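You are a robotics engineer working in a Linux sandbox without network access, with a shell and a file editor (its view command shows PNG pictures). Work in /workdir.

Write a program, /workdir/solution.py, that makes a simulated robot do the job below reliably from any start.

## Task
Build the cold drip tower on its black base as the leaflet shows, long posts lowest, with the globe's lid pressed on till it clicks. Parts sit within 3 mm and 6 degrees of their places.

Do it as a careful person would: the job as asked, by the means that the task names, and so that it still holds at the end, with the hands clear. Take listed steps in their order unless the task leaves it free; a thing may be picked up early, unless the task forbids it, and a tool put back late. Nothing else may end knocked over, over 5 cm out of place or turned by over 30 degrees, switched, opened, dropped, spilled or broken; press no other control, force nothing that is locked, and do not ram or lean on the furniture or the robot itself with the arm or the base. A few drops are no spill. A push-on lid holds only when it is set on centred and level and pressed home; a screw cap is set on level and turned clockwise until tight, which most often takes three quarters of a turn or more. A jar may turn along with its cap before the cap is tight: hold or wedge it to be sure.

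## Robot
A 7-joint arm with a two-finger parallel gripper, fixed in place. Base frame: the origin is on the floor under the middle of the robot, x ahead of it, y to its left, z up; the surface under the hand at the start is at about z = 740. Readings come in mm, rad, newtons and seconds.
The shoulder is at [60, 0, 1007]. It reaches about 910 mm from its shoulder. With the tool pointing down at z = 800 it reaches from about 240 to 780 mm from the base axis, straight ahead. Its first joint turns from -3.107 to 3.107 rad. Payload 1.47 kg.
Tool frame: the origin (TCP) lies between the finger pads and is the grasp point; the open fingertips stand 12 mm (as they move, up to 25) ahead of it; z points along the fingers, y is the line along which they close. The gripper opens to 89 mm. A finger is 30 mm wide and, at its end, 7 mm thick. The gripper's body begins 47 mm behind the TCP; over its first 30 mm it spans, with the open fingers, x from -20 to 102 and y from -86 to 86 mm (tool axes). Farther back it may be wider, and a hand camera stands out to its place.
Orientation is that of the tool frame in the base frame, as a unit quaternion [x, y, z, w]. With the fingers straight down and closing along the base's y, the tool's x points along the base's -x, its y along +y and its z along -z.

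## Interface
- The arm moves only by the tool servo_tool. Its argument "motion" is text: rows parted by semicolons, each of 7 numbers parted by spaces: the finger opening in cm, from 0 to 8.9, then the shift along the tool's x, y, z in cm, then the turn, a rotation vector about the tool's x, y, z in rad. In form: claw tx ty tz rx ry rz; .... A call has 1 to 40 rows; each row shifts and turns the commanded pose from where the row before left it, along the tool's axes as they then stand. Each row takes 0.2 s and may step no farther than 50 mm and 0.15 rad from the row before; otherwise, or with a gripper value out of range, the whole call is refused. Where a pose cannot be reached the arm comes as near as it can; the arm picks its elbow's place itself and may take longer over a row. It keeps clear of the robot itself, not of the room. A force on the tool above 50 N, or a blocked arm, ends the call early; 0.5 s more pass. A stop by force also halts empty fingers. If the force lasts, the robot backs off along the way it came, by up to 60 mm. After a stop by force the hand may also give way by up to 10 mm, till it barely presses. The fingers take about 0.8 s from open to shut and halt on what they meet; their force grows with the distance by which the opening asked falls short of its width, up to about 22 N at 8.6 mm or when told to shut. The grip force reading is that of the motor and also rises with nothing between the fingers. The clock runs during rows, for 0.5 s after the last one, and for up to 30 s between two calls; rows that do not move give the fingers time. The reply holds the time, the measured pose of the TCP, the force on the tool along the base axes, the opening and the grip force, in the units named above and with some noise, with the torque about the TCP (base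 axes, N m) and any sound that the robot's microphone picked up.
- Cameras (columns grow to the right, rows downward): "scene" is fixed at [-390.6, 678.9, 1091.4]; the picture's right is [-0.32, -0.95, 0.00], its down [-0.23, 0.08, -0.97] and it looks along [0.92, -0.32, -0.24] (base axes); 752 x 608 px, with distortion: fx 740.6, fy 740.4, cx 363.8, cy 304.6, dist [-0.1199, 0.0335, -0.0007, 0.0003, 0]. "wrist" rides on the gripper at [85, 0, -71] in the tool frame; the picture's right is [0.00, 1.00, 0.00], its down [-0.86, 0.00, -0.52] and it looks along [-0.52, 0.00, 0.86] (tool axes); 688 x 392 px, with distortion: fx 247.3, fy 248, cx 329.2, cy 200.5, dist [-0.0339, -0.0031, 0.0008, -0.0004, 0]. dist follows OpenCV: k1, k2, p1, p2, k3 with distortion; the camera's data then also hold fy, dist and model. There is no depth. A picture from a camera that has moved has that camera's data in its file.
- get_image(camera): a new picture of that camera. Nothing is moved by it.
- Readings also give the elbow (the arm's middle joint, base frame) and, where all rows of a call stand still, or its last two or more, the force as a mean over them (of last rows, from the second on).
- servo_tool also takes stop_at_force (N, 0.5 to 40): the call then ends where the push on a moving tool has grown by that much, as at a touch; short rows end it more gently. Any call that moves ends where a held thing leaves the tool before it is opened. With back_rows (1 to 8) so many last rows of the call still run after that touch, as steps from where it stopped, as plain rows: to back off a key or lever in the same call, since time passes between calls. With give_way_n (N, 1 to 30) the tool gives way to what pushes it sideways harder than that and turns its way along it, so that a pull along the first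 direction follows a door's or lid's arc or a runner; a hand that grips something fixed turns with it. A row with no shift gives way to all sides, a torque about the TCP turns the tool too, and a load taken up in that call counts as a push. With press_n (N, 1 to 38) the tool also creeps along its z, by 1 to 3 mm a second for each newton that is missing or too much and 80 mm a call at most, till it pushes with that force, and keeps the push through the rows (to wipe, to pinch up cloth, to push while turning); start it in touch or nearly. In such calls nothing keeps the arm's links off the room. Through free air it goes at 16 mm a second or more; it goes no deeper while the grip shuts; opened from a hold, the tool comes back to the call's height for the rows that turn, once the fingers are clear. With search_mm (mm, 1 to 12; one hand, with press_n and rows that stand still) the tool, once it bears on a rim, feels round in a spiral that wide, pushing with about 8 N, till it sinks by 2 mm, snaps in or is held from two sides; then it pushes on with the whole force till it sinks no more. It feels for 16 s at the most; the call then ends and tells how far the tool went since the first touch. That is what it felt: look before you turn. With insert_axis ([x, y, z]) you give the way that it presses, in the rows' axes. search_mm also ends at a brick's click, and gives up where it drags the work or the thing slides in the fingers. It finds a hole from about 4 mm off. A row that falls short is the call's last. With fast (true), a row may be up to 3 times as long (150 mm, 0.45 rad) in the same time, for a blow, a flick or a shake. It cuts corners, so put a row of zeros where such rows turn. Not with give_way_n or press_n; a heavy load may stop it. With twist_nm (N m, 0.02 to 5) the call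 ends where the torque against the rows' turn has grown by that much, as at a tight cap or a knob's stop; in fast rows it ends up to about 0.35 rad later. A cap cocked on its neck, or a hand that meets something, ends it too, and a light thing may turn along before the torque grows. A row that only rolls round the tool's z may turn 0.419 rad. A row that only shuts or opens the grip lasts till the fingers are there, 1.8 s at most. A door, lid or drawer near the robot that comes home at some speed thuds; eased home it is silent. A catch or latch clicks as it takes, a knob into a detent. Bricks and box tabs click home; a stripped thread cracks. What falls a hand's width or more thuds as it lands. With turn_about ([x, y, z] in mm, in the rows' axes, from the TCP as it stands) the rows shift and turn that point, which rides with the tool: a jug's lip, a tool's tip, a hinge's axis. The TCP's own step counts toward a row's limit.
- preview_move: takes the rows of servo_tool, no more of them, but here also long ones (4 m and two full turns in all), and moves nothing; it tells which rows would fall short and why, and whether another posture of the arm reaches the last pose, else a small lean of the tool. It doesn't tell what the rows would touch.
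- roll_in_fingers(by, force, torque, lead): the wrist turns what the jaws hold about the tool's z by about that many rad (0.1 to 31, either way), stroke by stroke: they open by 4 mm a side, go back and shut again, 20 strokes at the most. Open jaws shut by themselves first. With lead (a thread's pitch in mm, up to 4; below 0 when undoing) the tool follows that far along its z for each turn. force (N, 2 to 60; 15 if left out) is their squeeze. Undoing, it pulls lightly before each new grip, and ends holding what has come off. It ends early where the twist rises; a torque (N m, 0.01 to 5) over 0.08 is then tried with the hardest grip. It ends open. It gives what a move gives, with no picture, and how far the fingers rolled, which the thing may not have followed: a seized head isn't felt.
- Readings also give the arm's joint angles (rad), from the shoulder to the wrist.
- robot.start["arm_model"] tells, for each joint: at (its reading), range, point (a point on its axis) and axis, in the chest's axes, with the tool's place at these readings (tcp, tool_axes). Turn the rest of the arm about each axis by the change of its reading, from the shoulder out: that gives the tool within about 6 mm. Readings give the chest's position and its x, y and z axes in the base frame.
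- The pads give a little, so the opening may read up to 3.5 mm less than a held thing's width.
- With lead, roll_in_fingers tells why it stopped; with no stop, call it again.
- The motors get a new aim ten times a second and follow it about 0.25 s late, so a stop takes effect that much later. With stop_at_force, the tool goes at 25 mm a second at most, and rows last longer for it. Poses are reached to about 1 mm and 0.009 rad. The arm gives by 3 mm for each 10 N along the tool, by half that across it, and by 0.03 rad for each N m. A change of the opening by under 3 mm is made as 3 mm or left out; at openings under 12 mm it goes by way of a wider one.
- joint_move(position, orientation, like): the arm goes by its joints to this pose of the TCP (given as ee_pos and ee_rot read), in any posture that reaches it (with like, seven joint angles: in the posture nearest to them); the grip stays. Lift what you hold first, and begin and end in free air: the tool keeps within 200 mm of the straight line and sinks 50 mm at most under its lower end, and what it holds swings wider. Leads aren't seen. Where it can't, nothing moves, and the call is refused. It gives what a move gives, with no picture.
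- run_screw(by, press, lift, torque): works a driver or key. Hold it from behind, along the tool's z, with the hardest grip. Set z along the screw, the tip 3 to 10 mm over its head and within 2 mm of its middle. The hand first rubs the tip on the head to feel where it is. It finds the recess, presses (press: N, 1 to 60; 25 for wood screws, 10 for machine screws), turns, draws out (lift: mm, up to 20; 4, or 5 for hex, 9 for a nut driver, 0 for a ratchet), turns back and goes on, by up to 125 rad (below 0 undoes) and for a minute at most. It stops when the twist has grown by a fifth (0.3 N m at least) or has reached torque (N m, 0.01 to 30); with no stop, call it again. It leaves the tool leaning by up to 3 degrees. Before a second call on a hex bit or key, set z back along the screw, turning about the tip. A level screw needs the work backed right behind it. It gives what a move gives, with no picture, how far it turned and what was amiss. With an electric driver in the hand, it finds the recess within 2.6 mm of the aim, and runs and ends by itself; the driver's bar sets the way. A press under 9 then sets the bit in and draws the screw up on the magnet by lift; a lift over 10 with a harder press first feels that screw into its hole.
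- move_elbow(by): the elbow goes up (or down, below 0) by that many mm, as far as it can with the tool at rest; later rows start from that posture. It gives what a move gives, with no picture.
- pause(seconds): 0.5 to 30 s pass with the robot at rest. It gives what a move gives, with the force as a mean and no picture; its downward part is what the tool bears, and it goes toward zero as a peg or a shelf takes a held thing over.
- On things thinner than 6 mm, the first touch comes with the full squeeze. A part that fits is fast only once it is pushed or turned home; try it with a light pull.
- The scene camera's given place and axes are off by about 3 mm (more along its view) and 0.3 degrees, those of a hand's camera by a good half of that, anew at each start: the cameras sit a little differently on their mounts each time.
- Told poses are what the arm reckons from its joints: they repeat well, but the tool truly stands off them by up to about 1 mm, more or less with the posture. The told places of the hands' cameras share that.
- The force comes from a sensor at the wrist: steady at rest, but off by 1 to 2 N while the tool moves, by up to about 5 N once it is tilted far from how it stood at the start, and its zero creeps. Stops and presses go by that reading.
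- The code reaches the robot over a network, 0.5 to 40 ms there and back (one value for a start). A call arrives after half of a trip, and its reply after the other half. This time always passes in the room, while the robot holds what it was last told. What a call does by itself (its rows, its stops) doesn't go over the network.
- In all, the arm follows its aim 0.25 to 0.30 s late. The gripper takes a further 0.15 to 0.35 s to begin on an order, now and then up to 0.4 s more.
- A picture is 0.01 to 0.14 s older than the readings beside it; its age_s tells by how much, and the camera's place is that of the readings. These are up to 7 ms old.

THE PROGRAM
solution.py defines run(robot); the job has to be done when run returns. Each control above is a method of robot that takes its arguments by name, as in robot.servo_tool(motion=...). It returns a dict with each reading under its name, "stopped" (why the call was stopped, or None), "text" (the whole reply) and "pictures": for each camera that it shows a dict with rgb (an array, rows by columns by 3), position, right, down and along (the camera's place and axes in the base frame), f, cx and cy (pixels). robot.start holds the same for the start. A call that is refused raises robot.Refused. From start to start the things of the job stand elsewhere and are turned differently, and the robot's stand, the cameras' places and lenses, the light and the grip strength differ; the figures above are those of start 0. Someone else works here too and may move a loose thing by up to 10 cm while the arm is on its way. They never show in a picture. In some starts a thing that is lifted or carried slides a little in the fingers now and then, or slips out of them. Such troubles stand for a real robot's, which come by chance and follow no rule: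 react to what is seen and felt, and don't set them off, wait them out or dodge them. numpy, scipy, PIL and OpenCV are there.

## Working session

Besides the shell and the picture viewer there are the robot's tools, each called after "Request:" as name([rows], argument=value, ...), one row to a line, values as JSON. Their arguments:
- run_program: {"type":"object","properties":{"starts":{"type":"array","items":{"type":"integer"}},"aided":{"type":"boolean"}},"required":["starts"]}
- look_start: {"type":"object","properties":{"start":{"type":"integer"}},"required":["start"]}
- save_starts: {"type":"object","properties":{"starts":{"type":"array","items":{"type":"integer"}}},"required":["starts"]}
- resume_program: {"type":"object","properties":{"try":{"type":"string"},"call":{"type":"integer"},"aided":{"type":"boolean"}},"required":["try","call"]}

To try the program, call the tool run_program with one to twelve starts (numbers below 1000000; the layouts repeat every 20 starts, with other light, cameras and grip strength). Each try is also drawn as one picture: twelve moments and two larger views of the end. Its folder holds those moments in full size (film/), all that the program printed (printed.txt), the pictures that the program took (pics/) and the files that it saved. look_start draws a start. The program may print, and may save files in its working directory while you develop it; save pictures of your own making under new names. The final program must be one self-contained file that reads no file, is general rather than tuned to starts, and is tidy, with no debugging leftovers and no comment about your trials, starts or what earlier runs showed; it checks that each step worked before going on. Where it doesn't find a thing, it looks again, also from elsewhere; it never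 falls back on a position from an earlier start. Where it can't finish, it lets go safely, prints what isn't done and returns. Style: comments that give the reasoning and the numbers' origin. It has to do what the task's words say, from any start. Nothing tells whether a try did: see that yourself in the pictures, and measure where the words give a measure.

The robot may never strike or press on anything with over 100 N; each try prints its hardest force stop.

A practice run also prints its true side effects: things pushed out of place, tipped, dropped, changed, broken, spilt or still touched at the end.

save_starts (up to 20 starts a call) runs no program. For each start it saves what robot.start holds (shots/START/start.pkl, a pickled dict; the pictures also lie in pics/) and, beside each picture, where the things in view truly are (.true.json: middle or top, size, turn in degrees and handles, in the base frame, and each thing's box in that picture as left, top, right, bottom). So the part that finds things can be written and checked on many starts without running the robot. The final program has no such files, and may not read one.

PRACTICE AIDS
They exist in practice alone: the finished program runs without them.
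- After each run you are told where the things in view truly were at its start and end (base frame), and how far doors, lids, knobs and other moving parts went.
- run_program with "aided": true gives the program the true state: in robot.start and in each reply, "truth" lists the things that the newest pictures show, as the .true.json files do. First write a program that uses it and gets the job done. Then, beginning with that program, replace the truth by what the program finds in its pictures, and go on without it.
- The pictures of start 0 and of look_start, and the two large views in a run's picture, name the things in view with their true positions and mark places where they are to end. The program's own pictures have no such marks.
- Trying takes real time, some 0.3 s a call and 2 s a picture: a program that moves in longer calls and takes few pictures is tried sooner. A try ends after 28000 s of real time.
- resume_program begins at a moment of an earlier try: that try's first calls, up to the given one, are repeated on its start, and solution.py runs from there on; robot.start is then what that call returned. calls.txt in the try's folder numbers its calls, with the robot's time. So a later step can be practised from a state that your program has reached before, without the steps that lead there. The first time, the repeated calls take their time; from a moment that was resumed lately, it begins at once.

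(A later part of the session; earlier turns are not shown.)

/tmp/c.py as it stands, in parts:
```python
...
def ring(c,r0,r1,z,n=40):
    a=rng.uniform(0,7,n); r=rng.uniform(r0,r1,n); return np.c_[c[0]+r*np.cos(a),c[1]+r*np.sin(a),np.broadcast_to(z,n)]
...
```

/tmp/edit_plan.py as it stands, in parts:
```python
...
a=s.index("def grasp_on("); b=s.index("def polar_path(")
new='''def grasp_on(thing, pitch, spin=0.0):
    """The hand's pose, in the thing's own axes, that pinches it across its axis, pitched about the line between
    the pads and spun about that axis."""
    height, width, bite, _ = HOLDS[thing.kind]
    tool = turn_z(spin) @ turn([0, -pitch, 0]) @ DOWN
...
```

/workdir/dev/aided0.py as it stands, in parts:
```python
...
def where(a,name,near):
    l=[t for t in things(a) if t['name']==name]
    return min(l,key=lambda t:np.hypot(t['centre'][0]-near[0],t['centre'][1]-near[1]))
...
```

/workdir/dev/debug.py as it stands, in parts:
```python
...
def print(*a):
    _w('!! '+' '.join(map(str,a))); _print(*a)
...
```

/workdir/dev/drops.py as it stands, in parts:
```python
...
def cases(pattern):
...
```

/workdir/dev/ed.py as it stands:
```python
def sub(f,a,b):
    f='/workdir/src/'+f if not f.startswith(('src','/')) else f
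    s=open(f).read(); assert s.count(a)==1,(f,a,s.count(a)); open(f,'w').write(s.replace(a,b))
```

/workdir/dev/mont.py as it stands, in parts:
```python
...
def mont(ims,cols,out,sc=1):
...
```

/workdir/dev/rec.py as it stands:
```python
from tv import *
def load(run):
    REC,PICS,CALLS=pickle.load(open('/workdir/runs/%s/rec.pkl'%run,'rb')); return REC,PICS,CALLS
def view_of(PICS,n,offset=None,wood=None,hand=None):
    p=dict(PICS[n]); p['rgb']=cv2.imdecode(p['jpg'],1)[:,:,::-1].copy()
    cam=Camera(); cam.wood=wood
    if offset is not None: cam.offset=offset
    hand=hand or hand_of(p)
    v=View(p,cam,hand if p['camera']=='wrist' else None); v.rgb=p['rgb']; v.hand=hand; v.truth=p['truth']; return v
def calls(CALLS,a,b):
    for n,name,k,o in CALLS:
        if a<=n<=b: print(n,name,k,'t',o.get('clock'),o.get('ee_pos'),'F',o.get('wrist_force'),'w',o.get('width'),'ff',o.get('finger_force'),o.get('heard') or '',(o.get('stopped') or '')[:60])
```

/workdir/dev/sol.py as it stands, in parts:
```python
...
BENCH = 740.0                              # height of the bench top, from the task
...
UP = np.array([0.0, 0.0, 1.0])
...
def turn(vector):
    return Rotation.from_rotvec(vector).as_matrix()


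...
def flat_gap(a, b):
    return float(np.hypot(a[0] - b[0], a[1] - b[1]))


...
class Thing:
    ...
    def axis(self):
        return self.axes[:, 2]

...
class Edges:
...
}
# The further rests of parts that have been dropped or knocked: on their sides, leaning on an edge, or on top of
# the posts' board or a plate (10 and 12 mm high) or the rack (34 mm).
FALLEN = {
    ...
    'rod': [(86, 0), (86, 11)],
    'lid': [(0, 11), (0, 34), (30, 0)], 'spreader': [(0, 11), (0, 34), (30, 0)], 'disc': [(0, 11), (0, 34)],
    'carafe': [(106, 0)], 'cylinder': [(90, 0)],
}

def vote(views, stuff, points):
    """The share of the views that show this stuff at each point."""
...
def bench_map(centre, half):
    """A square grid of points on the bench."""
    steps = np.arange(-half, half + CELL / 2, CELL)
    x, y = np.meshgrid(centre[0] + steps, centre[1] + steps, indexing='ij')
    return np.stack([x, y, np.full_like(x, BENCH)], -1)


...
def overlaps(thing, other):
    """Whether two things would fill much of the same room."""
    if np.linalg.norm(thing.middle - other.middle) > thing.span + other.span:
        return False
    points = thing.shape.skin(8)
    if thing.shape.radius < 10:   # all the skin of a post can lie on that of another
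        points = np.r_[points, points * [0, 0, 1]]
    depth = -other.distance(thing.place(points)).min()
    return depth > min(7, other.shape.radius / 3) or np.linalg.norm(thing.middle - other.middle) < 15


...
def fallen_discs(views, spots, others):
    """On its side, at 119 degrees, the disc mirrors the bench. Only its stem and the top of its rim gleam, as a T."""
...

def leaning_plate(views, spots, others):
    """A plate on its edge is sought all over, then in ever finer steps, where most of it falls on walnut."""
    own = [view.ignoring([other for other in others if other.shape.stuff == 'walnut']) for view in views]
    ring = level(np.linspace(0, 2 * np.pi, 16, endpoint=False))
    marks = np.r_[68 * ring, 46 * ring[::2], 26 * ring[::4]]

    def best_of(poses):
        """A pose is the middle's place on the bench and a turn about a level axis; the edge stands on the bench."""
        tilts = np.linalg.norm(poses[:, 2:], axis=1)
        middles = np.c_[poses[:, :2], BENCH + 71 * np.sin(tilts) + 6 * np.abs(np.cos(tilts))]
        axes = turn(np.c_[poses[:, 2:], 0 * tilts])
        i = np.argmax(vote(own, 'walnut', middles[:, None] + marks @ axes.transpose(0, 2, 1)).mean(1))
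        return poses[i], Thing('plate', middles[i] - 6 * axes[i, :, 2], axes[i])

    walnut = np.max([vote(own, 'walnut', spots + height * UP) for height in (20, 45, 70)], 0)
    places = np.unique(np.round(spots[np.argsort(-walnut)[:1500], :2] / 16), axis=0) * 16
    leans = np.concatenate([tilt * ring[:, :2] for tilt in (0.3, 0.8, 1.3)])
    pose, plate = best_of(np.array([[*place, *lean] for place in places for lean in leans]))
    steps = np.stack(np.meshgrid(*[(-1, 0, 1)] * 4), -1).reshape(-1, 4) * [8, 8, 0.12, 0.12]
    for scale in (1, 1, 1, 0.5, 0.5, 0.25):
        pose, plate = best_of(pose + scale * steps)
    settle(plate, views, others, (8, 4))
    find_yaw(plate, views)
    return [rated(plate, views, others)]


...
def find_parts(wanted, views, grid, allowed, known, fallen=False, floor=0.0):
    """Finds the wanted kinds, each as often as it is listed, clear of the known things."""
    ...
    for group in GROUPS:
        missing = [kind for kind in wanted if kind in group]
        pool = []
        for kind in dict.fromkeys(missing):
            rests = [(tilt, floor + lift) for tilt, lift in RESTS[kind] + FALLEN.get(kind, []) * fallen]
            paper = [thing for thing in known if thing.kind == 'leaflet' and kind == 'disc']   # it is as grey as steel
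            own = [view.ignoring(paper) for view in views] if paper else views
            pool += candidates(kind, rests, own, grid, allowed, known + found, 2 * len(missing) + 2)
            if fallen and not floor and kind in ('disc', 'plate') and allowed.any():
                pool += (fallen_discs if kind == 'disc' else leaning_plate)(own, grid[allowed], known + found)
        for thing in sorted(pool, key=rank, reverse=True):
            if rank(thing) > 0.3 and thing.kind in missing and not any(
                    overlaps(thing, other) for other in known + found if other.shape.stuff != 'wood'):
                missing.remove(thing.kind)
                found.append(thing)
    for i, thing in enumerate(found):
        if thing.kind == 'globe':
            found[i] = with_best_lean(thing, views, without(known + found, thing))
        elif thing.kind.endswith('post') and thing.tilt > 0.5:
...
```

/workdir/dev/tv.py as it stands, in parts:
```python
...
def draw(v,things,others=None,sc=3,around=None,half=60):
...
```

View /workdir/runs/024_start297/film.png

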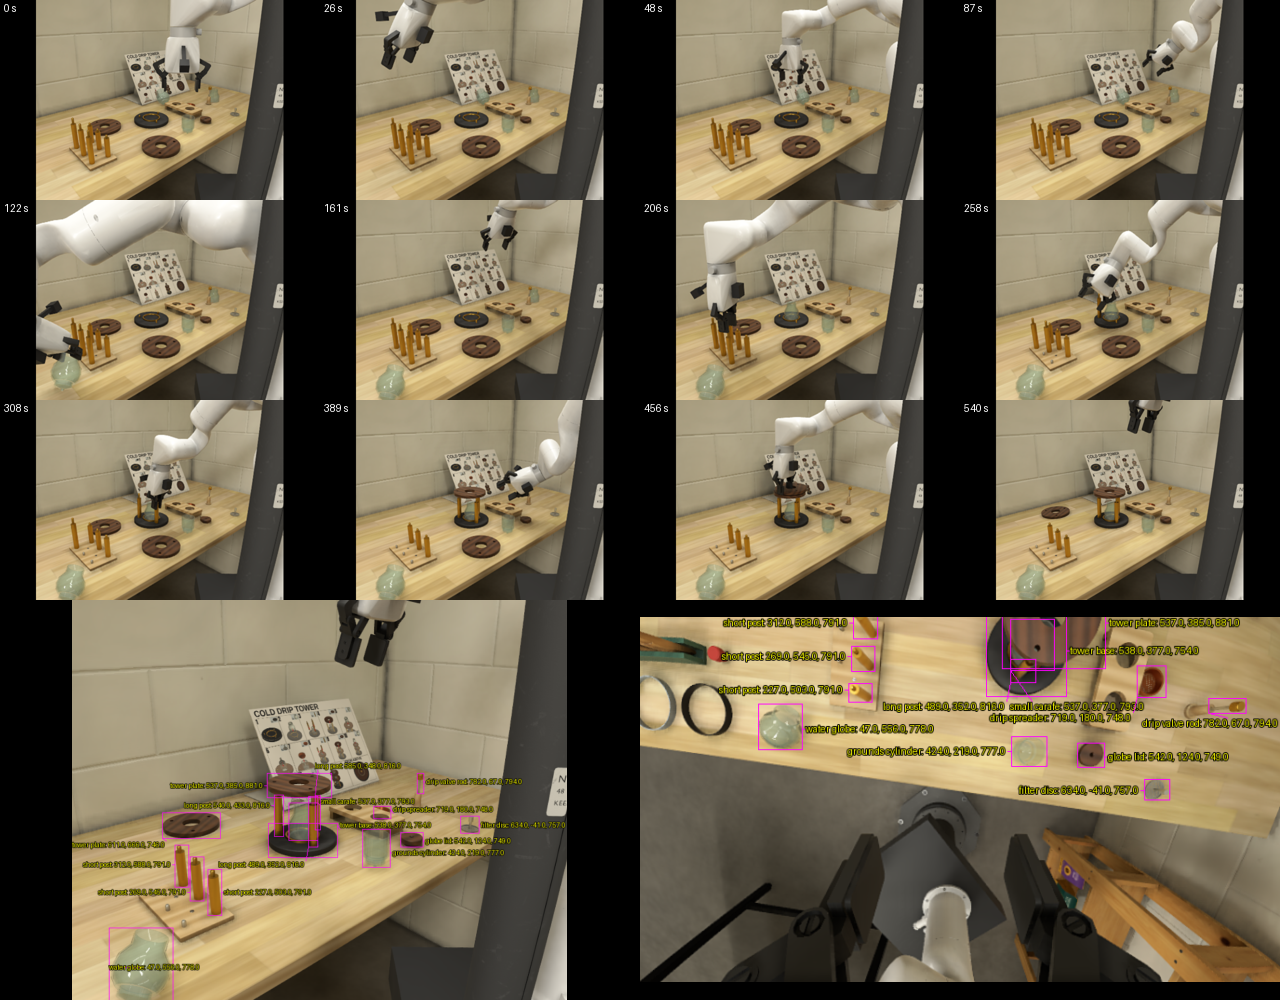

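```bash
cd /workdir && cat src/[0-9]*.py > dev/sol.py; cd dev; timeout 560 python3 drops.py '0[12]*' 'lid|spreader|plate' 2>&1 | cut -c1-200
```

```text
014_start13 186 spreader true None  | 0s
015_start26 152 spreader true ([640.0, -469.0, 748.0], 0) moved 51 | 0.79 err [-1.  0.  0.] tilt 0 0s
020_start221 130 plate true ([402.0, 383.0, 796.0], 47) moved 54 | 0s
020_start224 153 plate true ([506.0, 477.0, 746.0], 0) moved 107 | 0.70 err [-0.  1.  0.] tilt 0 0s
020_start225 148 spreader true ([606.0, -390.0, 748.0], 0) moved 60 | 0.80 err [ 0. -0.  0.] tilt 0 0s
020_start226 889 plate true ([454.0, 218.0, 746.0], 0) moved 37 | 0.76 err [-1. -0.  0.] tilt 0 0s
020_start226 969 lid true ([376.0, -15.0, 749.0], 0) moved 121 | 0.62 err [0. 1. 0.] tilt 0 0s
020_start231 164 plate true ([480.0, 568.0, 746.0], 0) moved 45 | 0.74 err [-0.  0.  0.] tilt 0 0s
020_start232 335 lid true ([564.0, 30.0, 749.0], 0) moved 12 | 0.73 err [-0.  0.  0.] tilt 0 1s
020_start233 124 plate true ([480.0, 563.0, 746.0], 0) moved 104 | 0.75 err [ 2. -0.  0.] tilt 0 0s
020_start234 107 plate true ([451.0, 508.0, 746.0], 0) moved 65 | 0.76 err [-0. -1.  0.] tilt 0 0s
020_start234 310 lid true ([500.0, 105.0, 749.0], 0) moved 12 | 0.70 err [-1.  0.  0.] tilt 0 1s
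020_start235 102 plate true ([644.0, 269.0, 746.0], 0) moved 32 | 0.76 err [ 0. -1.  0.] tilt 0 0s
021_start240 318 plate true ([409.0, 509.0, 746.0], 0) moved 73 | 0.77 err [-1.  0.  0.] tilt 0 0s
021_start242 188 plate true ([431.0, 577.0, 746.0], 0) moved 41 | 0.75 err [ 1. -0.  0.] tilt 0 0s
021_start242 471 lid true ([496.0, 112.0, 749.0], 0) moved 61 | 0.69 err [0. 1. 0.] tilt 0 1s
021_start243 153 plate true ([484.0, 349.0, 746.0], 180) moved 138 | 0.74 err [0. 0. 0.] tilt 0 0s
021_start245 104 plate true ([672.0, 269.0, 746.0], 0) moved 21 | 0.76 err [0. 1. 0.] tilt 0 0s
021_start245 126 plate true ([668.0, 275.0, 746.0], 0) moved 37 | 0.76 err [0. 1. 0.] tilt 0 0s
021_start245 386 lid true ([354.0, 68.0, 749.0], 0) moved 122 | 0.71 err [1. 1. 0.] tilt 0 1s
021_start246 240 plate true ([517.0, 17.0, 943.0], 24) moved 38 | 1s
021_start247 159 plate true ([544.0, 374.0, 803.0], 58) moved 88 | 0s
021_start247 593 plate true ([504.0, 288.0, 764.0], 165) moved 114 | 0.66 err [ 1. -0.  1.] tilt 15 0s
021_start249 347 plate true ([299.0, 290.0, 746.0], 0) moved 36 | 0.75 err [1. 1. 0.] tilt 0 0s
021_start251 115 plate true ([289.0, 439.0, 760.0], 2) moved 113 | 0.35 err [ 4. -2.  2.] tilt 14 0s
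023_start260 171 spreader true ([760.0, 319.0, 761.0], 43) moved 152 | 0.79 err [-0.  1. -0.] tilt 41 0s
023_start263 397 lid true ([226.0, -968.0, 9.0], 0) moved 1152 | 1s
023_start275 166 spreader true ([491.0, -7.0, 872.0], 0) moved 59 | 1s
023_start277 142 plate true ([456.0, 580.0, 746.0], 0) moved 51 | 0.77 err [1. 1. 0.] tilt 0 0s
024_start281 102 plate true ([377.0, 643.0, 746.0], 0) moved 50 | 0.77 err [-1.  1.  0.] tilt 0 0s
024_start283 388 lid true ([387.0, -277.0, 9.0], 180) moved 440 | 1s
024_start284 361 lid true ([525.0, 85.0, 749.0], 180) moved 86 | 0.47 err [ 4. -2.  0.] tilt 0 1s
024_start284 416 lid true None  | 1s
024_start286 197 plate true ([719.0, 190.0, 746.0], 0) moved 35 | 0.73 err [-0.  1.  0.] tilt 0 0s
024_start286 385 plate true ([499.0, 56.0, 881.0], 52) moved 48 | 0s
024_start288 208 spreader true ([525.0, 189.0, 748.0], 0) moved 56 | 0.77 err [-0.  1.  0.] tilt 0 0s
024_start291 309 lid true ([231.0, -502.0, 9.0], 0) moved 852 | 1s
024_start297 176 plate true ([537.0, 384.0, 881.0], 0) moved 40 | 0s
024_start298 227 spreader true ([482.0, 151.0, 758.0], 32) moved 142 | 0.62 err [1. 2. 1.] tilt 32 0s
```

```bash
cd /workdir/dev; cat > t42.py <<'E'
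from drops import *
import time
ims=[]
for pat in ['020_start221','021_start246','021_start247','024_start286','024_start297']:
  for run,kind,ks,views,known,point,t in cases(pat):
    if kind!='plate' or not t or t['centre'][2]<775: continue
    grid=bench_map(point,200); t0=time.time()
    f=leaning_plate(views[:4],grid.reshape(-1,3),known)
    base=[k for k in known if k.kind=='base'][0]
    print(run,ks,t['centre'],t['tilt'],'base',base.foot,['%.2f err %s tilt %.0f ov %s'%(x.score,(x.middle-t['centre']).round(),np.degrees(x.tilt),[k.kind for k in known if k.shape.stuff!='wood' and overlaps(x,k)]) for x in f],time.time()-t0)
    for v in (views[0],views[2],views[-1]): ims.append(draw(v,f,sc=1))
mont(ims,3,'/tmp/v/a.png')
E
python3 t42.py
```

```text
020_start221 [130, 132, 134, 137, 139, 142, 144] [402.0, 383.0, 796.0] 47 base [381.41 324.41 740.  ] ["0.67 err [0. 1. 0.] tilt 47 ov ['long post']"] 0.2690298557281494
021_start246 [240, 242, 244, 246, 248, 250, 252] [517.0, 17.0, 943.0] 24 base [526.19  -1.47 740.  ] ['0.14 err [-193.  -69. -152.] tilt 45 ov []'] 0.23374199867248535
021_start247 [159, 161, 163, 165, 167, 169, 171] [544.0, 374.0, 803.0] 58 base [555.77 432.24 740.  ] ["0.66 err [ 1. -0. -0.] tilt 58 ov ['long post', 'long post']"] 0.24908185005187988
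024_start286 [385, 387, 389, 391, 393, 395, 397] [499.0, 56.0, 881.0] 52 base [524.97  -1.03 740.  ] ["0.23 err [-40. -13. -71.] tilt 82 ov ['base']"] 0.23797941207885742
024_start297 [176, 178, 180, 182, 184, 186, 188] [537.0, 384.0, 881.0] 0 base [537.67 378.2  740.  ] ["0.17 err [ -9.  44. -72.] tilt 78 ov ['base', 'carafe', 'long post']"] 0.2492225170135498
```

View /tmp/v/a.png

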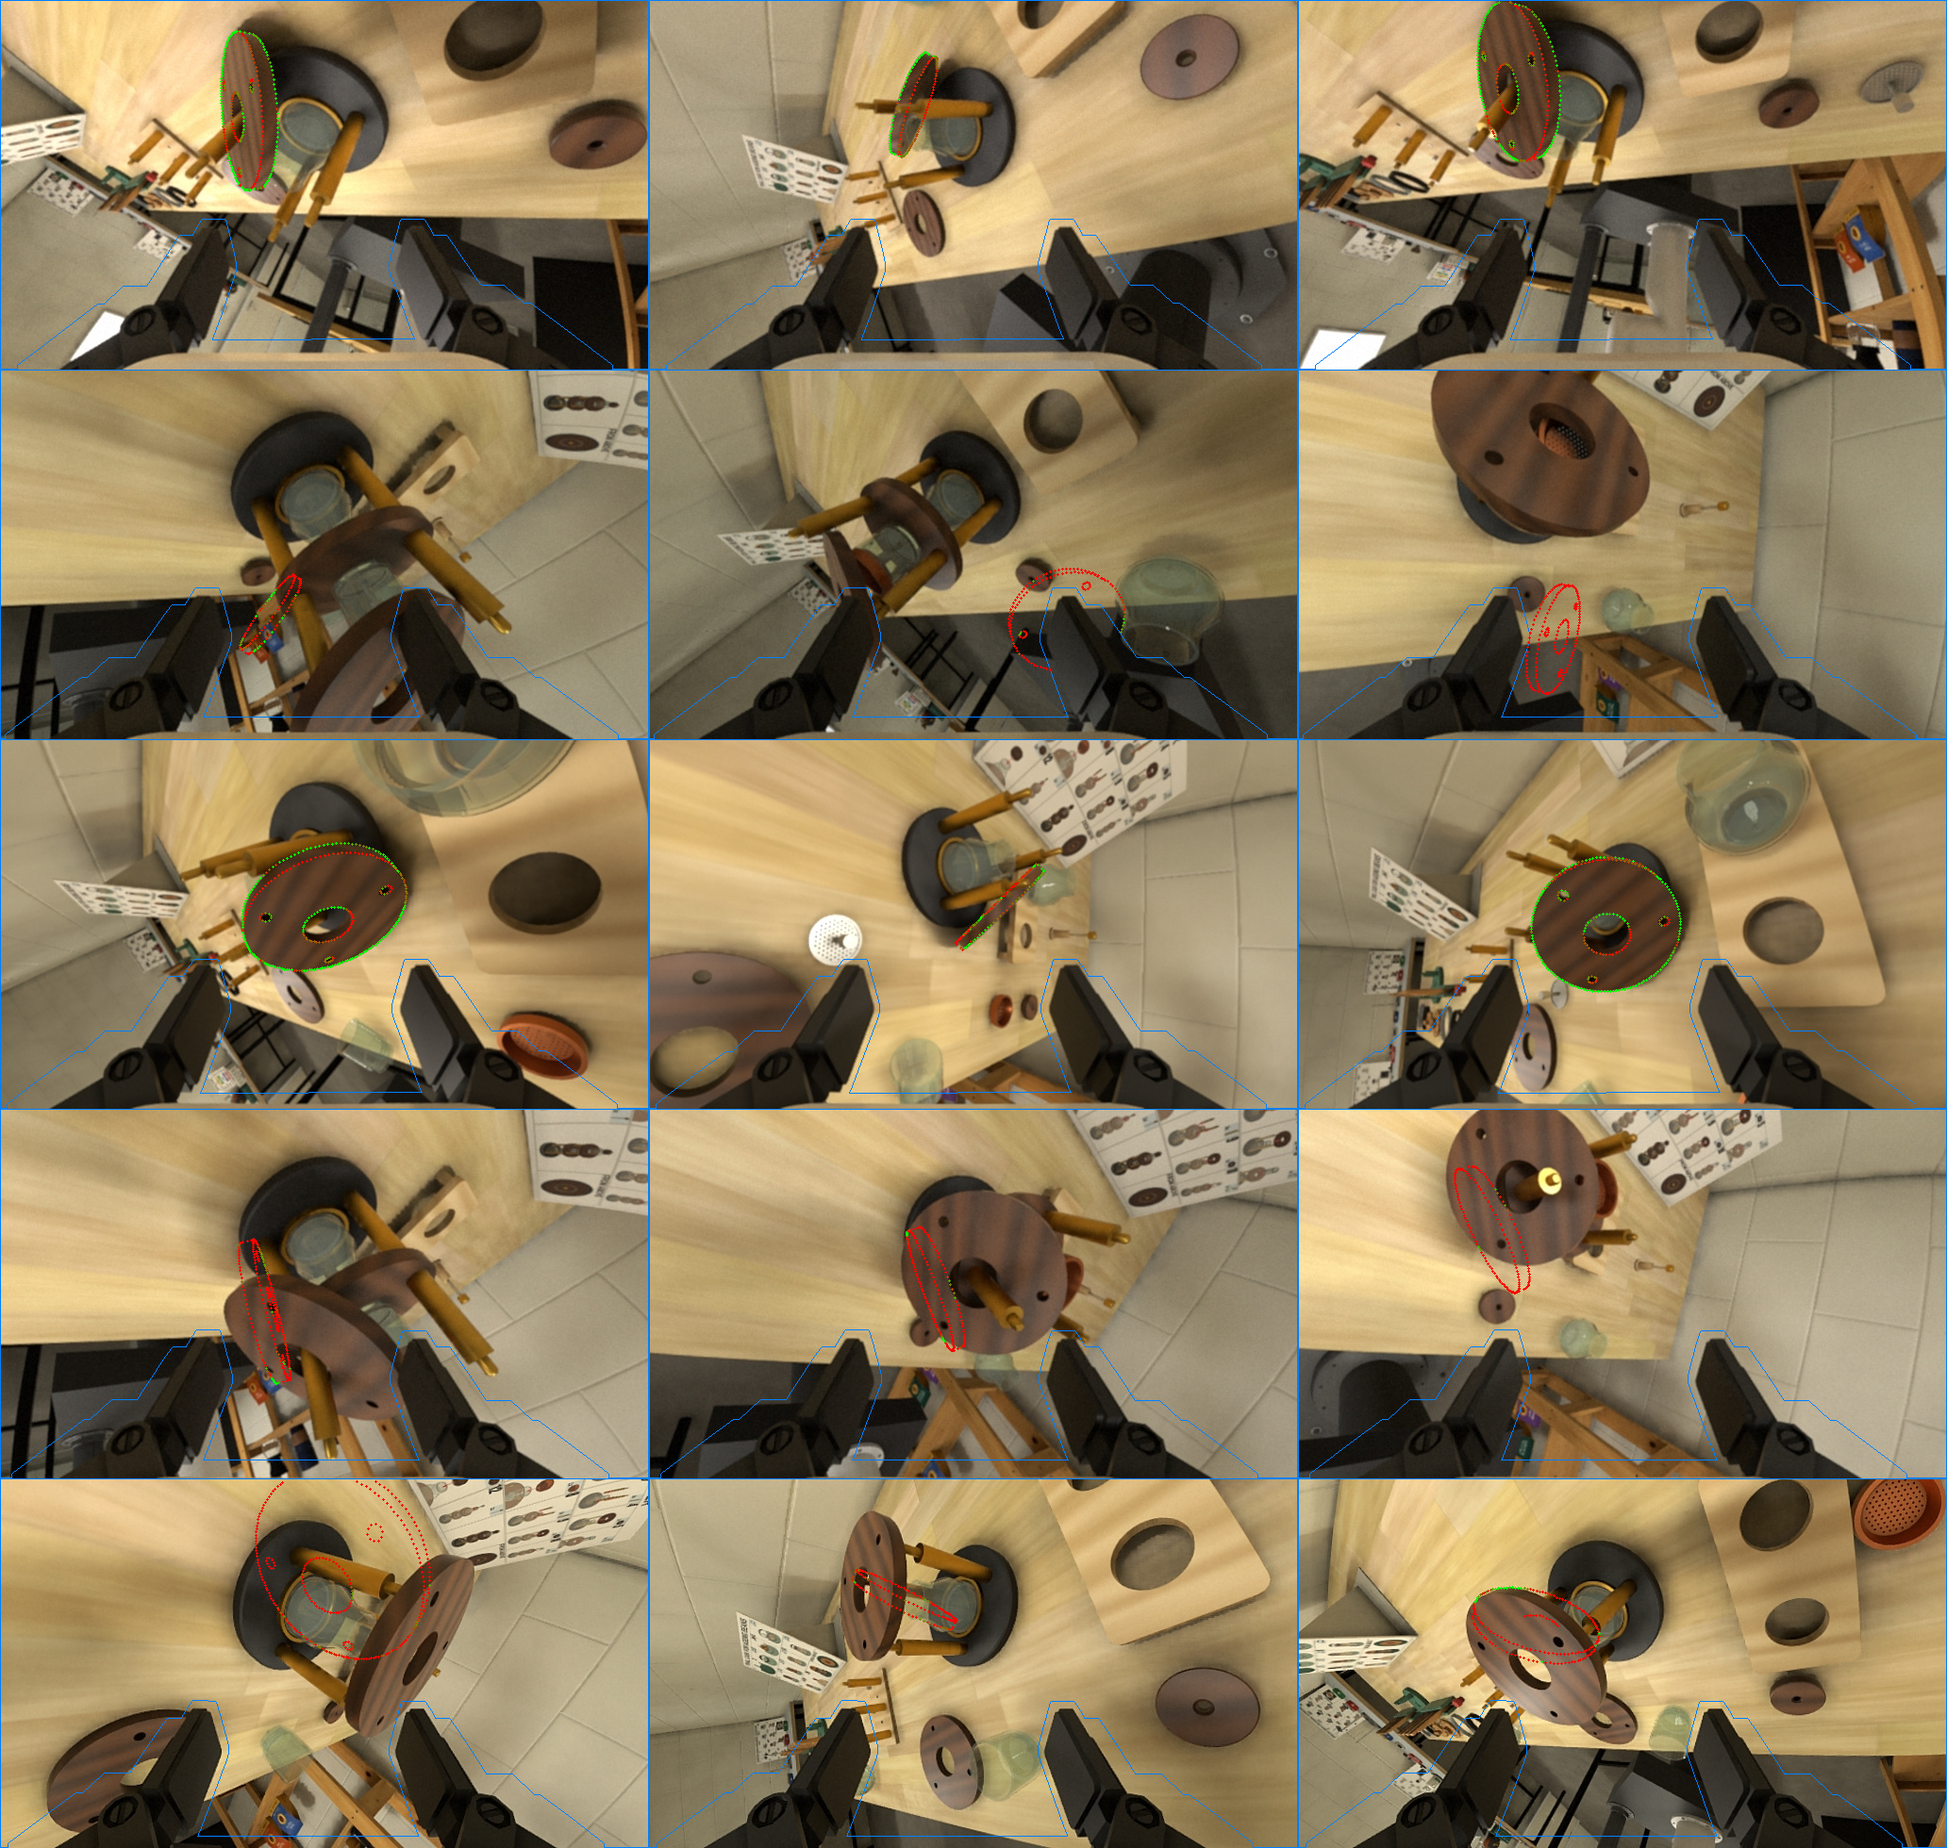

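```bash
cd /workdir && cp -r src dev/src_024 && python3 - <<'E'
import sys; sys.path.insert(0,'dev')
from ed import sub
f='src/30_find.py'
sub(f,'''    return depth > min(7, other.shape.radius / 3) or np.linalg.norm(thing.middle - other.middle) < 15
''','''    allowed = 5 if other.kind == 'base' else min(7, max(thing.shape.radius, other.shape.radius) / 3)
    return depth > allowed or np.linalg.norm(thing.middle - other.middle) < 15
''')
sub(f,'''def leaning_plate(views, spots, others):
    """A plate on its edge is sought all over, then in ever finer steps, where most of it falls on walnut."""
''','''def leaning_plate(views, spots, others, floor):
    """A plate that stands on its edge on the bench, or has caught on the posts over a floor of the tower, is
    sought all over, then in ever finer steps, where most of it falls on walnut."""
''')
sub(f,'''        """A pose is the middle's place on the bench and a turn about a level axis; the edge stands on the bench."""
        tilts = np.linalg.norm(poses[:, 2:], axis=1)
        middles = np.c_[poses[:, :2], BENCH + 71 * np.sin(tilts) + 6 * np.abs(np.cos(tilts))]
        axes = turn(np.c_[poses[:, 2:], 0 * tilts])
''','''        """A pose is the middle's place, the lowest edge's height over the bench and a turn about a level axis."""
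        tilts = np.linalg.norm(poses[:, 3:], axis=1)
        middles = poses[:, :3] + np.outer(BENCH + 71 * np.sin(tilts) + 6 * np.abs(np.cos(tilts)), UP)
        axes = turn(np.c_[poses[:, 3:], 0 * tilts])
''')
sub(f,'''    walnut = np.max([vote(own, 'walnut', spots + height * UP) for height in (20, 45, 70)], 0)
    places = np.unique(np.round(spots[np.argsort(-walnut)[:1500], :2] / 16), axis=0) * 16
    leans = np.concatenate([tilt * ring[:, :2] for tilt in (0.3, 0.8, 1.3)])
    pose, plate = best_of(np.array([[*place, *lean] for place in places for lean in leans]))
    steps = np.stack(np.meshgrid(*[(-1, 0, 1)] * 4), -1).reshape(-1, 4) * [8, 8, 0.12, 0.12]
''','''    walnut = np.max([vote(own, 'walnut', spots + (floor + height) * UP) for height in (20, 45, 70)], 0)
    places = np.unique(np.round(spots[np.argsort(-walnut)[:1500], :2] / 16), axis=0) * 16
    lifts = floor + np.arange(0, 130, 21) if floor else [0]
    leans = np.concatenate([tilt * ring[:, :2] for tilt in (0.3, 0.8, 1.3)])
    pose, plate = best_of(np.array([[*place, lift, *lean] for place in places for lift in lifts for lean in leans]))
    steps = np.array(list(itertools.product((-1, 0, 1), repeat=5))) * [8, 8, 8 * bool(floor), 0.12, 0.12]
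''')
sub(f,'''            if fallen and not floor and kind in ('disc', 'plate') and allowed.any():
                pool += (fallen_discs if kind == 'disc' else leaning_plate)(own, grid[allowed], known + found)
''','''            if fallen and kind == 'disc' and allowed.any() and not floor:
                pool += fallen_discs(own, grid[allowed], known + found)
            if fallen and kind == 'plate' and allowed.any():
                pool += leaning_plate(own, grid[allowed], known + found, floor)
''')
sub(f,'''# The further rests of parts that have been dropped or knocked: on their sides, leaning on an edge, or on top of
# the posts' board or a plate (10 and 12 mm high) or the rack (34 mm).''','''# The further rests of parts that have been dropped or knocked: on their sides or heads, leaning on an edge, or on
# top of the posts' board or a plate (10 and 12 mm high) or the rack (34 mm).''')
sub(f,'''    'lid': [(0, 11), (0, 34), (30, 0)], 'spreader': [(0, 11), (0, 34), (30, 0)], 'disc': [(0, 11), (0, 34)],
    'carafe': [(106, 0)], 'cylinder': [(90, 0)],
''','''    'lid': [(0, 11), (0, 34), (30, 0), (180, 0)], 'spreader': [(0, 11), (0, 34), (30, 0), (180, 0)],
    'disc': [(0, 11), (0, 34)], 'carafe': [(106, 0)], 'cylinder': [(90, 0)],
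''')
E
cat src/[0-9]*.py > dev/sol.py; cd dev; cat > t42.py <<'E'
from drops import *
import time
ims=[]
for pat in sys.argv[1:] or ['020_start221','021_start246','021_start247','024_start286','024_start297','024_start284','024_start280']:
  for run,kind,ks,views,known,point,t in cases(pat):
    if kind not in('plate','lid','carafe') or not t or (kind=='plate' and t['centre'][2]<775): continue
    grid=bench_map(point,200); t0=time.time()
    f=find_parts([kind],views[:4],grid,np.ones(grid.shape[:2],bool),known,True); src='bench'
    base=[k for k in known if k.kind=='base'][0]
    for flat in [k for k in known if k.shape.keyed and flat_gap(k.foot,base.foot)<5]:
        if f: break
        grid=bench_map(flat.foot,100); src=flat.kind
        f=find_parts([kind],views[4:],grid,np.linalg.norm((grid-flat.foot)[...,:2],axis=-1)<flat.shape.radius,known,True,flat.foot[2]+flat.shape.height-BENCH)
    print(run,kind,ks[0],t['centre'],t['tilt'],src,['%.2f err %s tilt %.0f'%(x.score,(x.middle-t['centre']).round(),np.degrees(x.tilt)) for x in f],'%.1fs'%(time.time()-t0))
    for v in (views[0],views[-2],views[-1]): ims.append(draw(v,f,sc=1))
mont(ims,3,'/tmp/v/a.png')
E
python3 t42.py
```

```text
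Traceback (most recent call last):
  File "/workdir/dev/t42.py", line 10, in <module>
    for flat in [k for k in known if k.shape.keyed and flat_gap(k.foot,base.foot)<5]:
                                     ^^^^^^^^^^^^^
AttributeError: 'Block' object has no attribute 'keyed'
```

```bash
cd /workdir/dev; sed -i "s/k.shape.keyed and/k.kind in('base','plate') and/" t42.py; python3 t42.py
```

```text
020_start221 plate 130 [402.0, 383.0, 796.0] 47 bench ['0.67 err [0. 1. 0.] tilt 47'] 0.3s
021_start246 plate 240 [517.0, 17.0, 943.0] 24 plate [] 1.4s
021_start247 plate 159 [544.0, 374.0, 803.0] 58 base [] 0.8s
024_start286 carafe 39 [678.0, -307.0, 771.0] 106 bench ['0.58 err [ 1. -3. -1.] tilt 107'] 0.7s
024_start286 plate 385 [499.0, 56.0, 881.0] 52 plate [] 1.4s
024_start297 plate 176 [537.0, 384.0, 881.0] 0 base ['0.42 err [ 0.  1. -6.] tilt 15'] 0.9s
024_start284 lid 361 [525.0, 85.0, 749.0] 180 bench ['0.66 err [0. 0. 0.] tilt 177'] 0.5s
024_start280 carafe 40 [494.0, 337.0, 793.0] 0 base ['0.55 err [ 0. -0.  0.] tilt 0'] 0.6s
```

View /tmp/v/a.png

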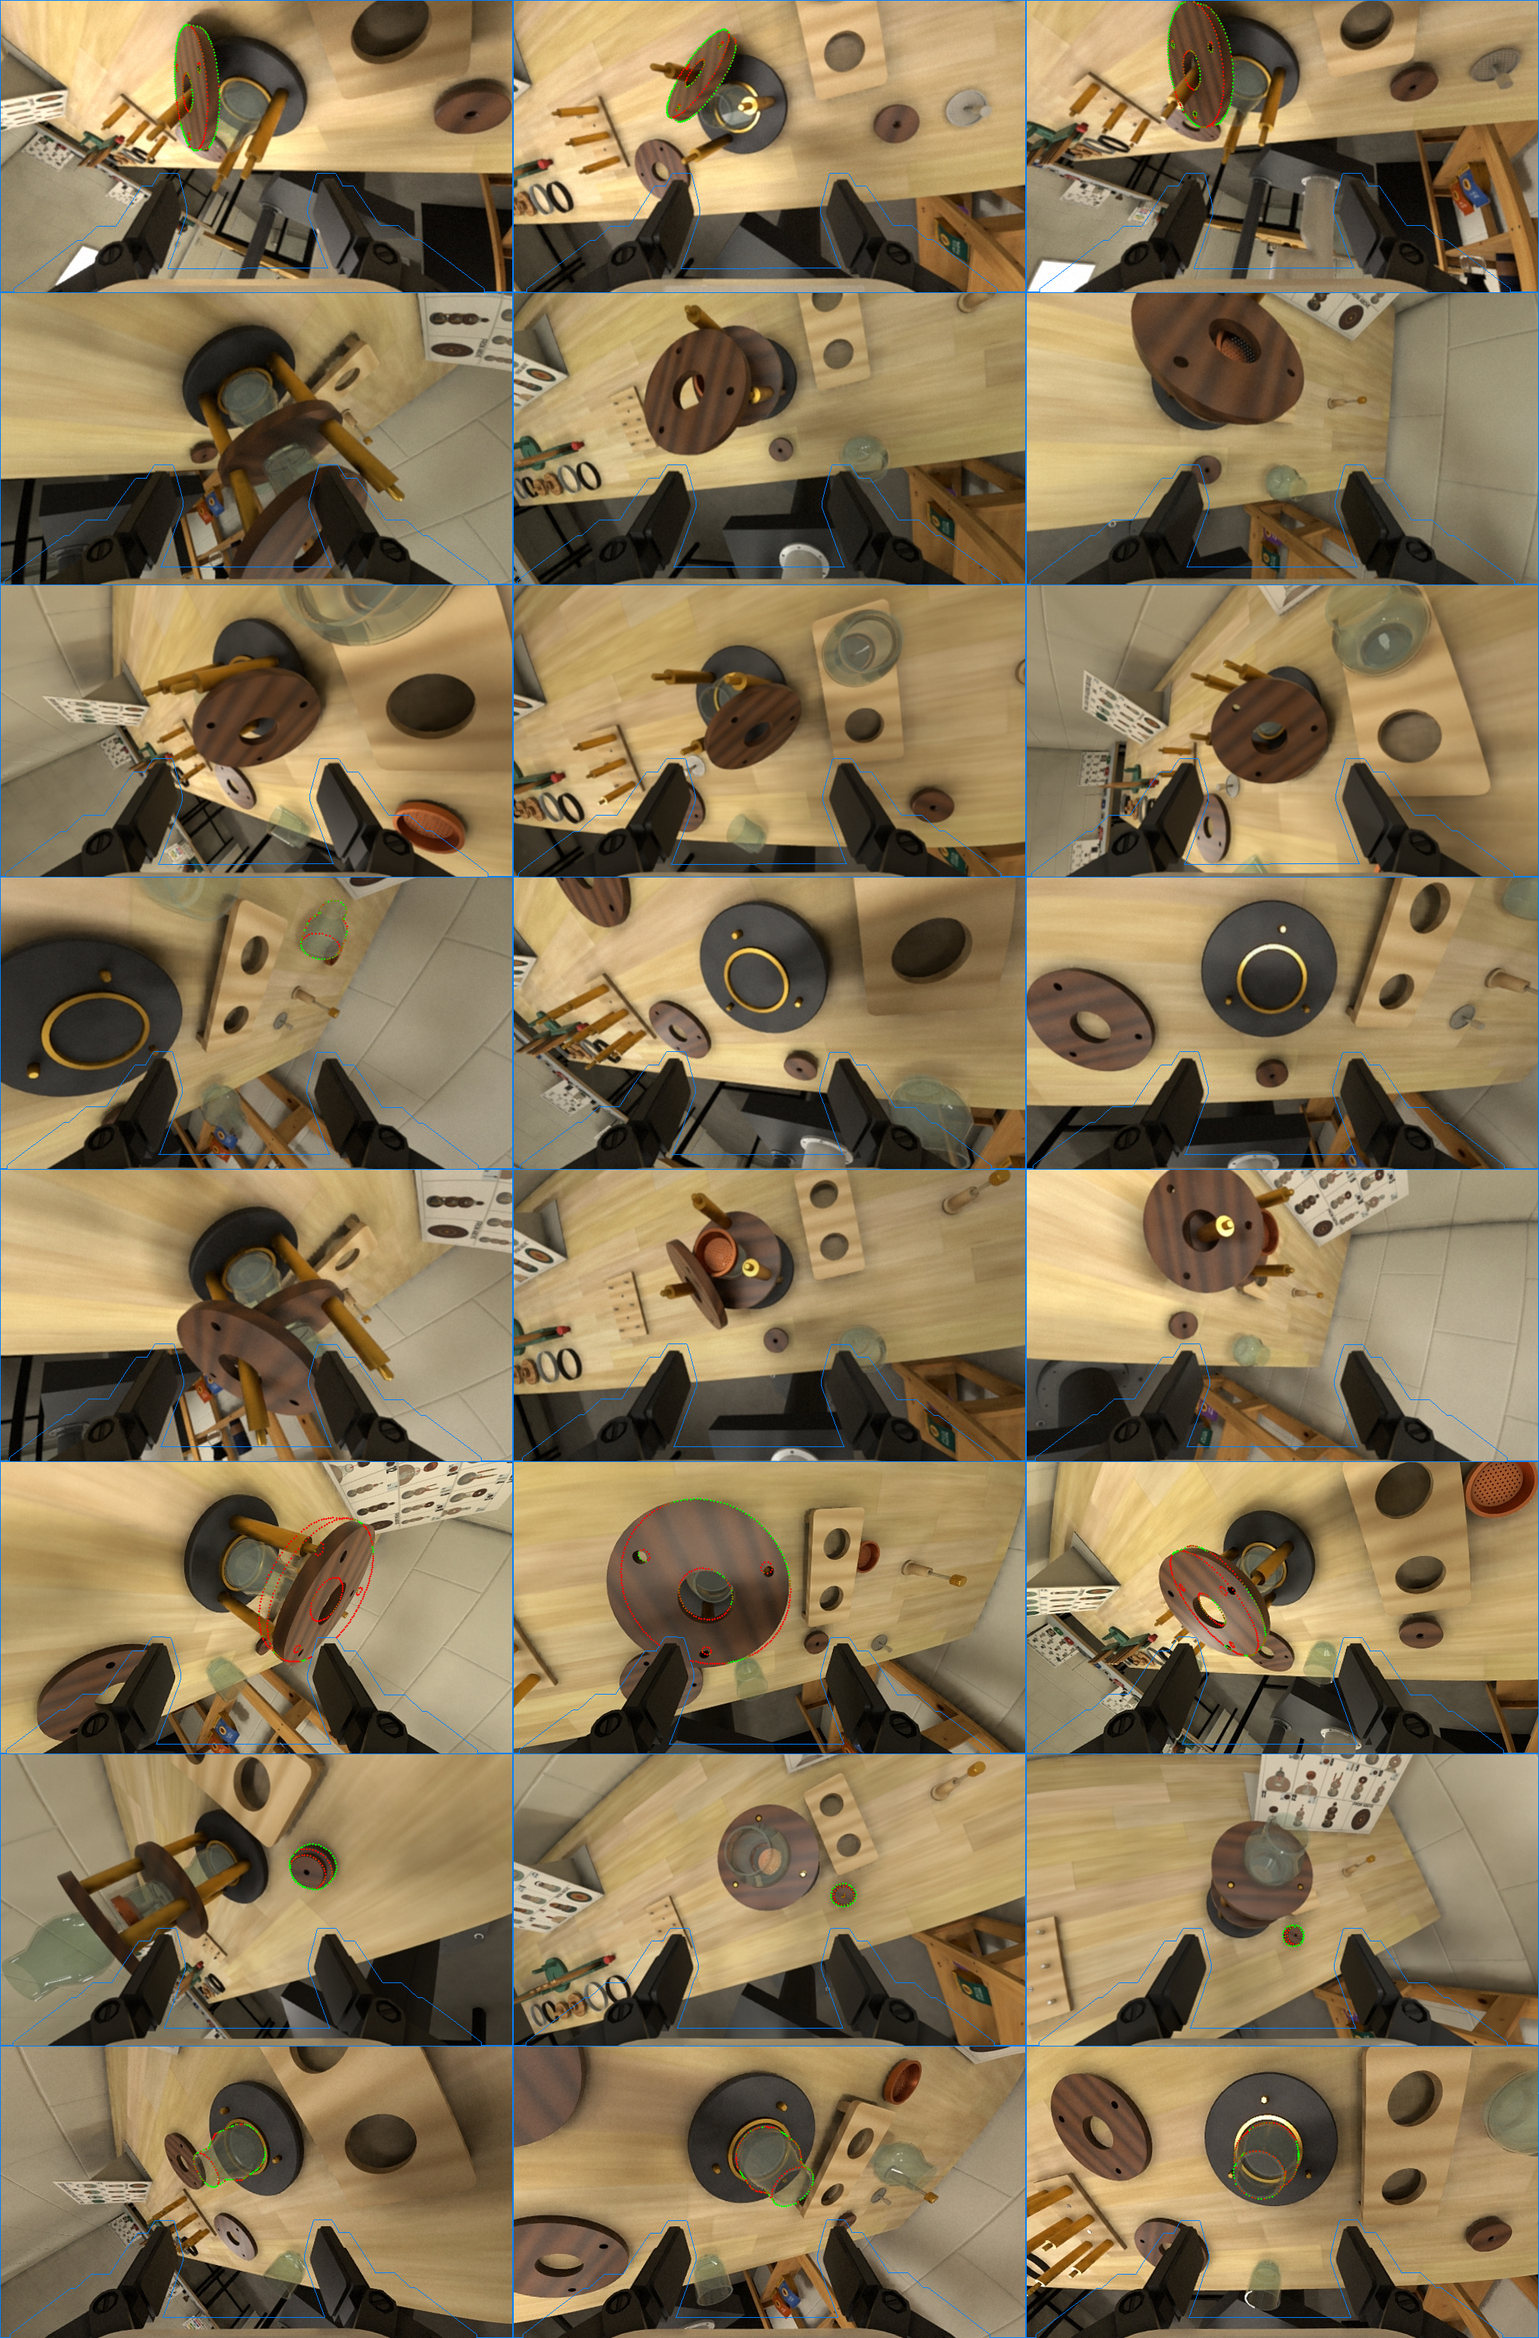

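```bash
cd /workdir && python3 - <<'E'
import sys; sys.path.insert(0,'dev')
from ed import sub
f='src/30_find.py'
sub(f,'''    sought all over, then in ever finer steps, where most of it falls on walnut."""''','''    sought all over, then in ever finer steps, where most of it and least of a ring round it falls on walnut."""''')
sub(f,'''    marks = np.r_[68 * ring, 46 * ring[::2], 26 * ring[::4]]
''','''    marks = np.r_[66 * ring, 46 * ring[::2], 26 * ring[::4], 80 * ring]
    weights = np.where(np.linalg.norm(marks, axis=1) < 71, 1.0, -1.0)
''')
sub(f,'''vote(own, 'walnut', middles[:, None] + marks @ axes.transpose(0, 2, 1)).mean(1))''','''vote(own, 'walnut', middles[:, None] + marks @ axes.transpose(0, 2, 1)) @ weights)''')
E
cat src/[0-9]*.py > dev/sol.py; cd dev; cat > t43.py <<'E'
from drops import *
import time
for pat in sys.argv[1:] or ['020_start221','021_start246','021_start247','024_start286','024_start297']:
  for run,kind,ks,views,known,point,t in cases(pat):
    if kind!='plate' or not t or (kind=='plate' and t['centre'][2]<760): continue
    base=[k for k in known if k.kind=='base'][0]
    print(run,t['centre'],t['tilt'])
    for flat in [None]+[k for k in known if k.kind in('base','plate') and flat_gap(k.foot,base.foot)<5]:
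        t0=time.time()
        if flat is None: f=leaning_plate(views[:4],bench_map(point,200).reshape(-1,3),known,0)
        else:
            grid=bench_map(flat.foot,100)
            f=leaning_plate(views[4:],grid[np.linalg.norm((grid-flat.foot)[...,:2],axis=-1)<flat.shape.radius],known,flat.foot[2]+flat.shape.height-BENCH)
        print('   ',flat and flat.kind,['%.2f err %s tilt %.0f ov %s'%(x.score,(x.middle-t['centre']).round(),np.degrees(x.tilt),[k.kind for k in known if k.shape.stuff!='wood' and overlaps(x,k)]) for x in f],'%.1fs'%(time.time()-t0))
E
python3 t43.py; grep -n "def ignoring" -A14 ../src/20_see.py; grep -n "def telling" -A8 ../src/20_see.py
```

```text
020_start221 [402.0, 383.0, 796.0] 47
    None ['0.67 err [0. 1. 0.] tilt 47 ov []'] 0.2s
    base ['0.64 err [ 0.  1. -0.] tilt 47 ov []'] 0.5s
021_start246 [517.0, 17.0, 943.0] 24
    None ['0.16 err [-191.  -86. -138.] tilt 58 ov []'] 0.3s
    base ['0.28 err [ 5. 24. -6.] tilt 45 ov []'] 0.4s
    plate ['0.69 err [ 0. -0. -0.] tilt 24 ov []'] 0.3s
021_start247 [544.0, 374.0, 803.0] 58
    None ["0.66 err [ 1. -0. -0.] tilt 58 ov ['long post', 'long post']"] 0.2s
    base ["0.63 err [ 1. -1.  1.] tilt 58 ov ['long post']"] 0.4s
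021_start247 [504.0, 288.0, 764.0] 165
    None ['0.66 err [ 1. -0.  1.] tilt 15 ov []'] 0.2s
    base ["0.18 err [27. 57. 80.] tilt 76 ov ['long post']"] 0.4s
    plate ['0.18 err [  4.  83. 171.] tilt 75 ov []'] 0.3s
024_start286 [499.0, 56.0, 881.0] 52
    None ["0.20 err [-15.   0. -74.] tilt 72 ov ['base']"] 0.2s
    base ['0.30 err [ 21.  22. -39.] tilt 80 ov []'] 0.3s
    plate ['0.69 err [-0.  0.  0.] tilt 52 ov []'] 0.3s
024_start297 [537.0, 384.0, 881.0] 0
    None ['0.23 err [-108.  158.  -93.] tilt 26 ov []'] 0.2s
    base ['0.76 err [-0.  0.  0.] tilt 0 ov []'] 0.5s
72:    def ignoring(self, things):
73-        """The same view with these things left out of it."""
74-        view = copy.copy(self)
75-        view.leave_out([thing.place(thing.shape.skin(15)) for thing in things])
76-        return view
77-
78-    def centre_on_fingers(self, tcp, tool, opening):
79-        """Shifts the camera sideways so that the fingers lie evenly about the tool's middle. What they hold is
80-        then seen where it is reckoned to be, and its seat is measured against that."""
81-        across = np.arange(-60, 60.1, 0.25)
82-        points = np.stack(np.broadcast_arrays(15.0, across, fingertip(opening) - np.arange(3, 36, 2)[:, None]), -1)
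83-        light = np.log(np.maximum(sample(self.mixes, self.project(tcp + points @ tool.T)[0])[..., 2], 0.1))
84-        slopes = np.diff(light, axis=1) * (np.abs(np.abs(across[1:]) - opening / 2 - 7) < 11)
85-        # An edge and its mirror image have opposite slopes, so folding them shows twice the middle's offset.
86-        folded = signal.fftconvolve(slopes, slopes, axes=1).sum(0)
132:    def telling(self, stuff):
133-        """How much each pixel says on whether this stuff is there: glass shows its tint only before wood,
134-        and other stuffs lose theirs behind glass."""
135-        if stuff == 'glass':
136-            return cv2.min(cv2.add(self.stuffs['glass'], self.stuffs['wood']), self.open)
137-        return cv2.min(255 - self.stuffs['glass'] // 2, self.open)
138-
139-
140-def sample(layer, pixels):
```

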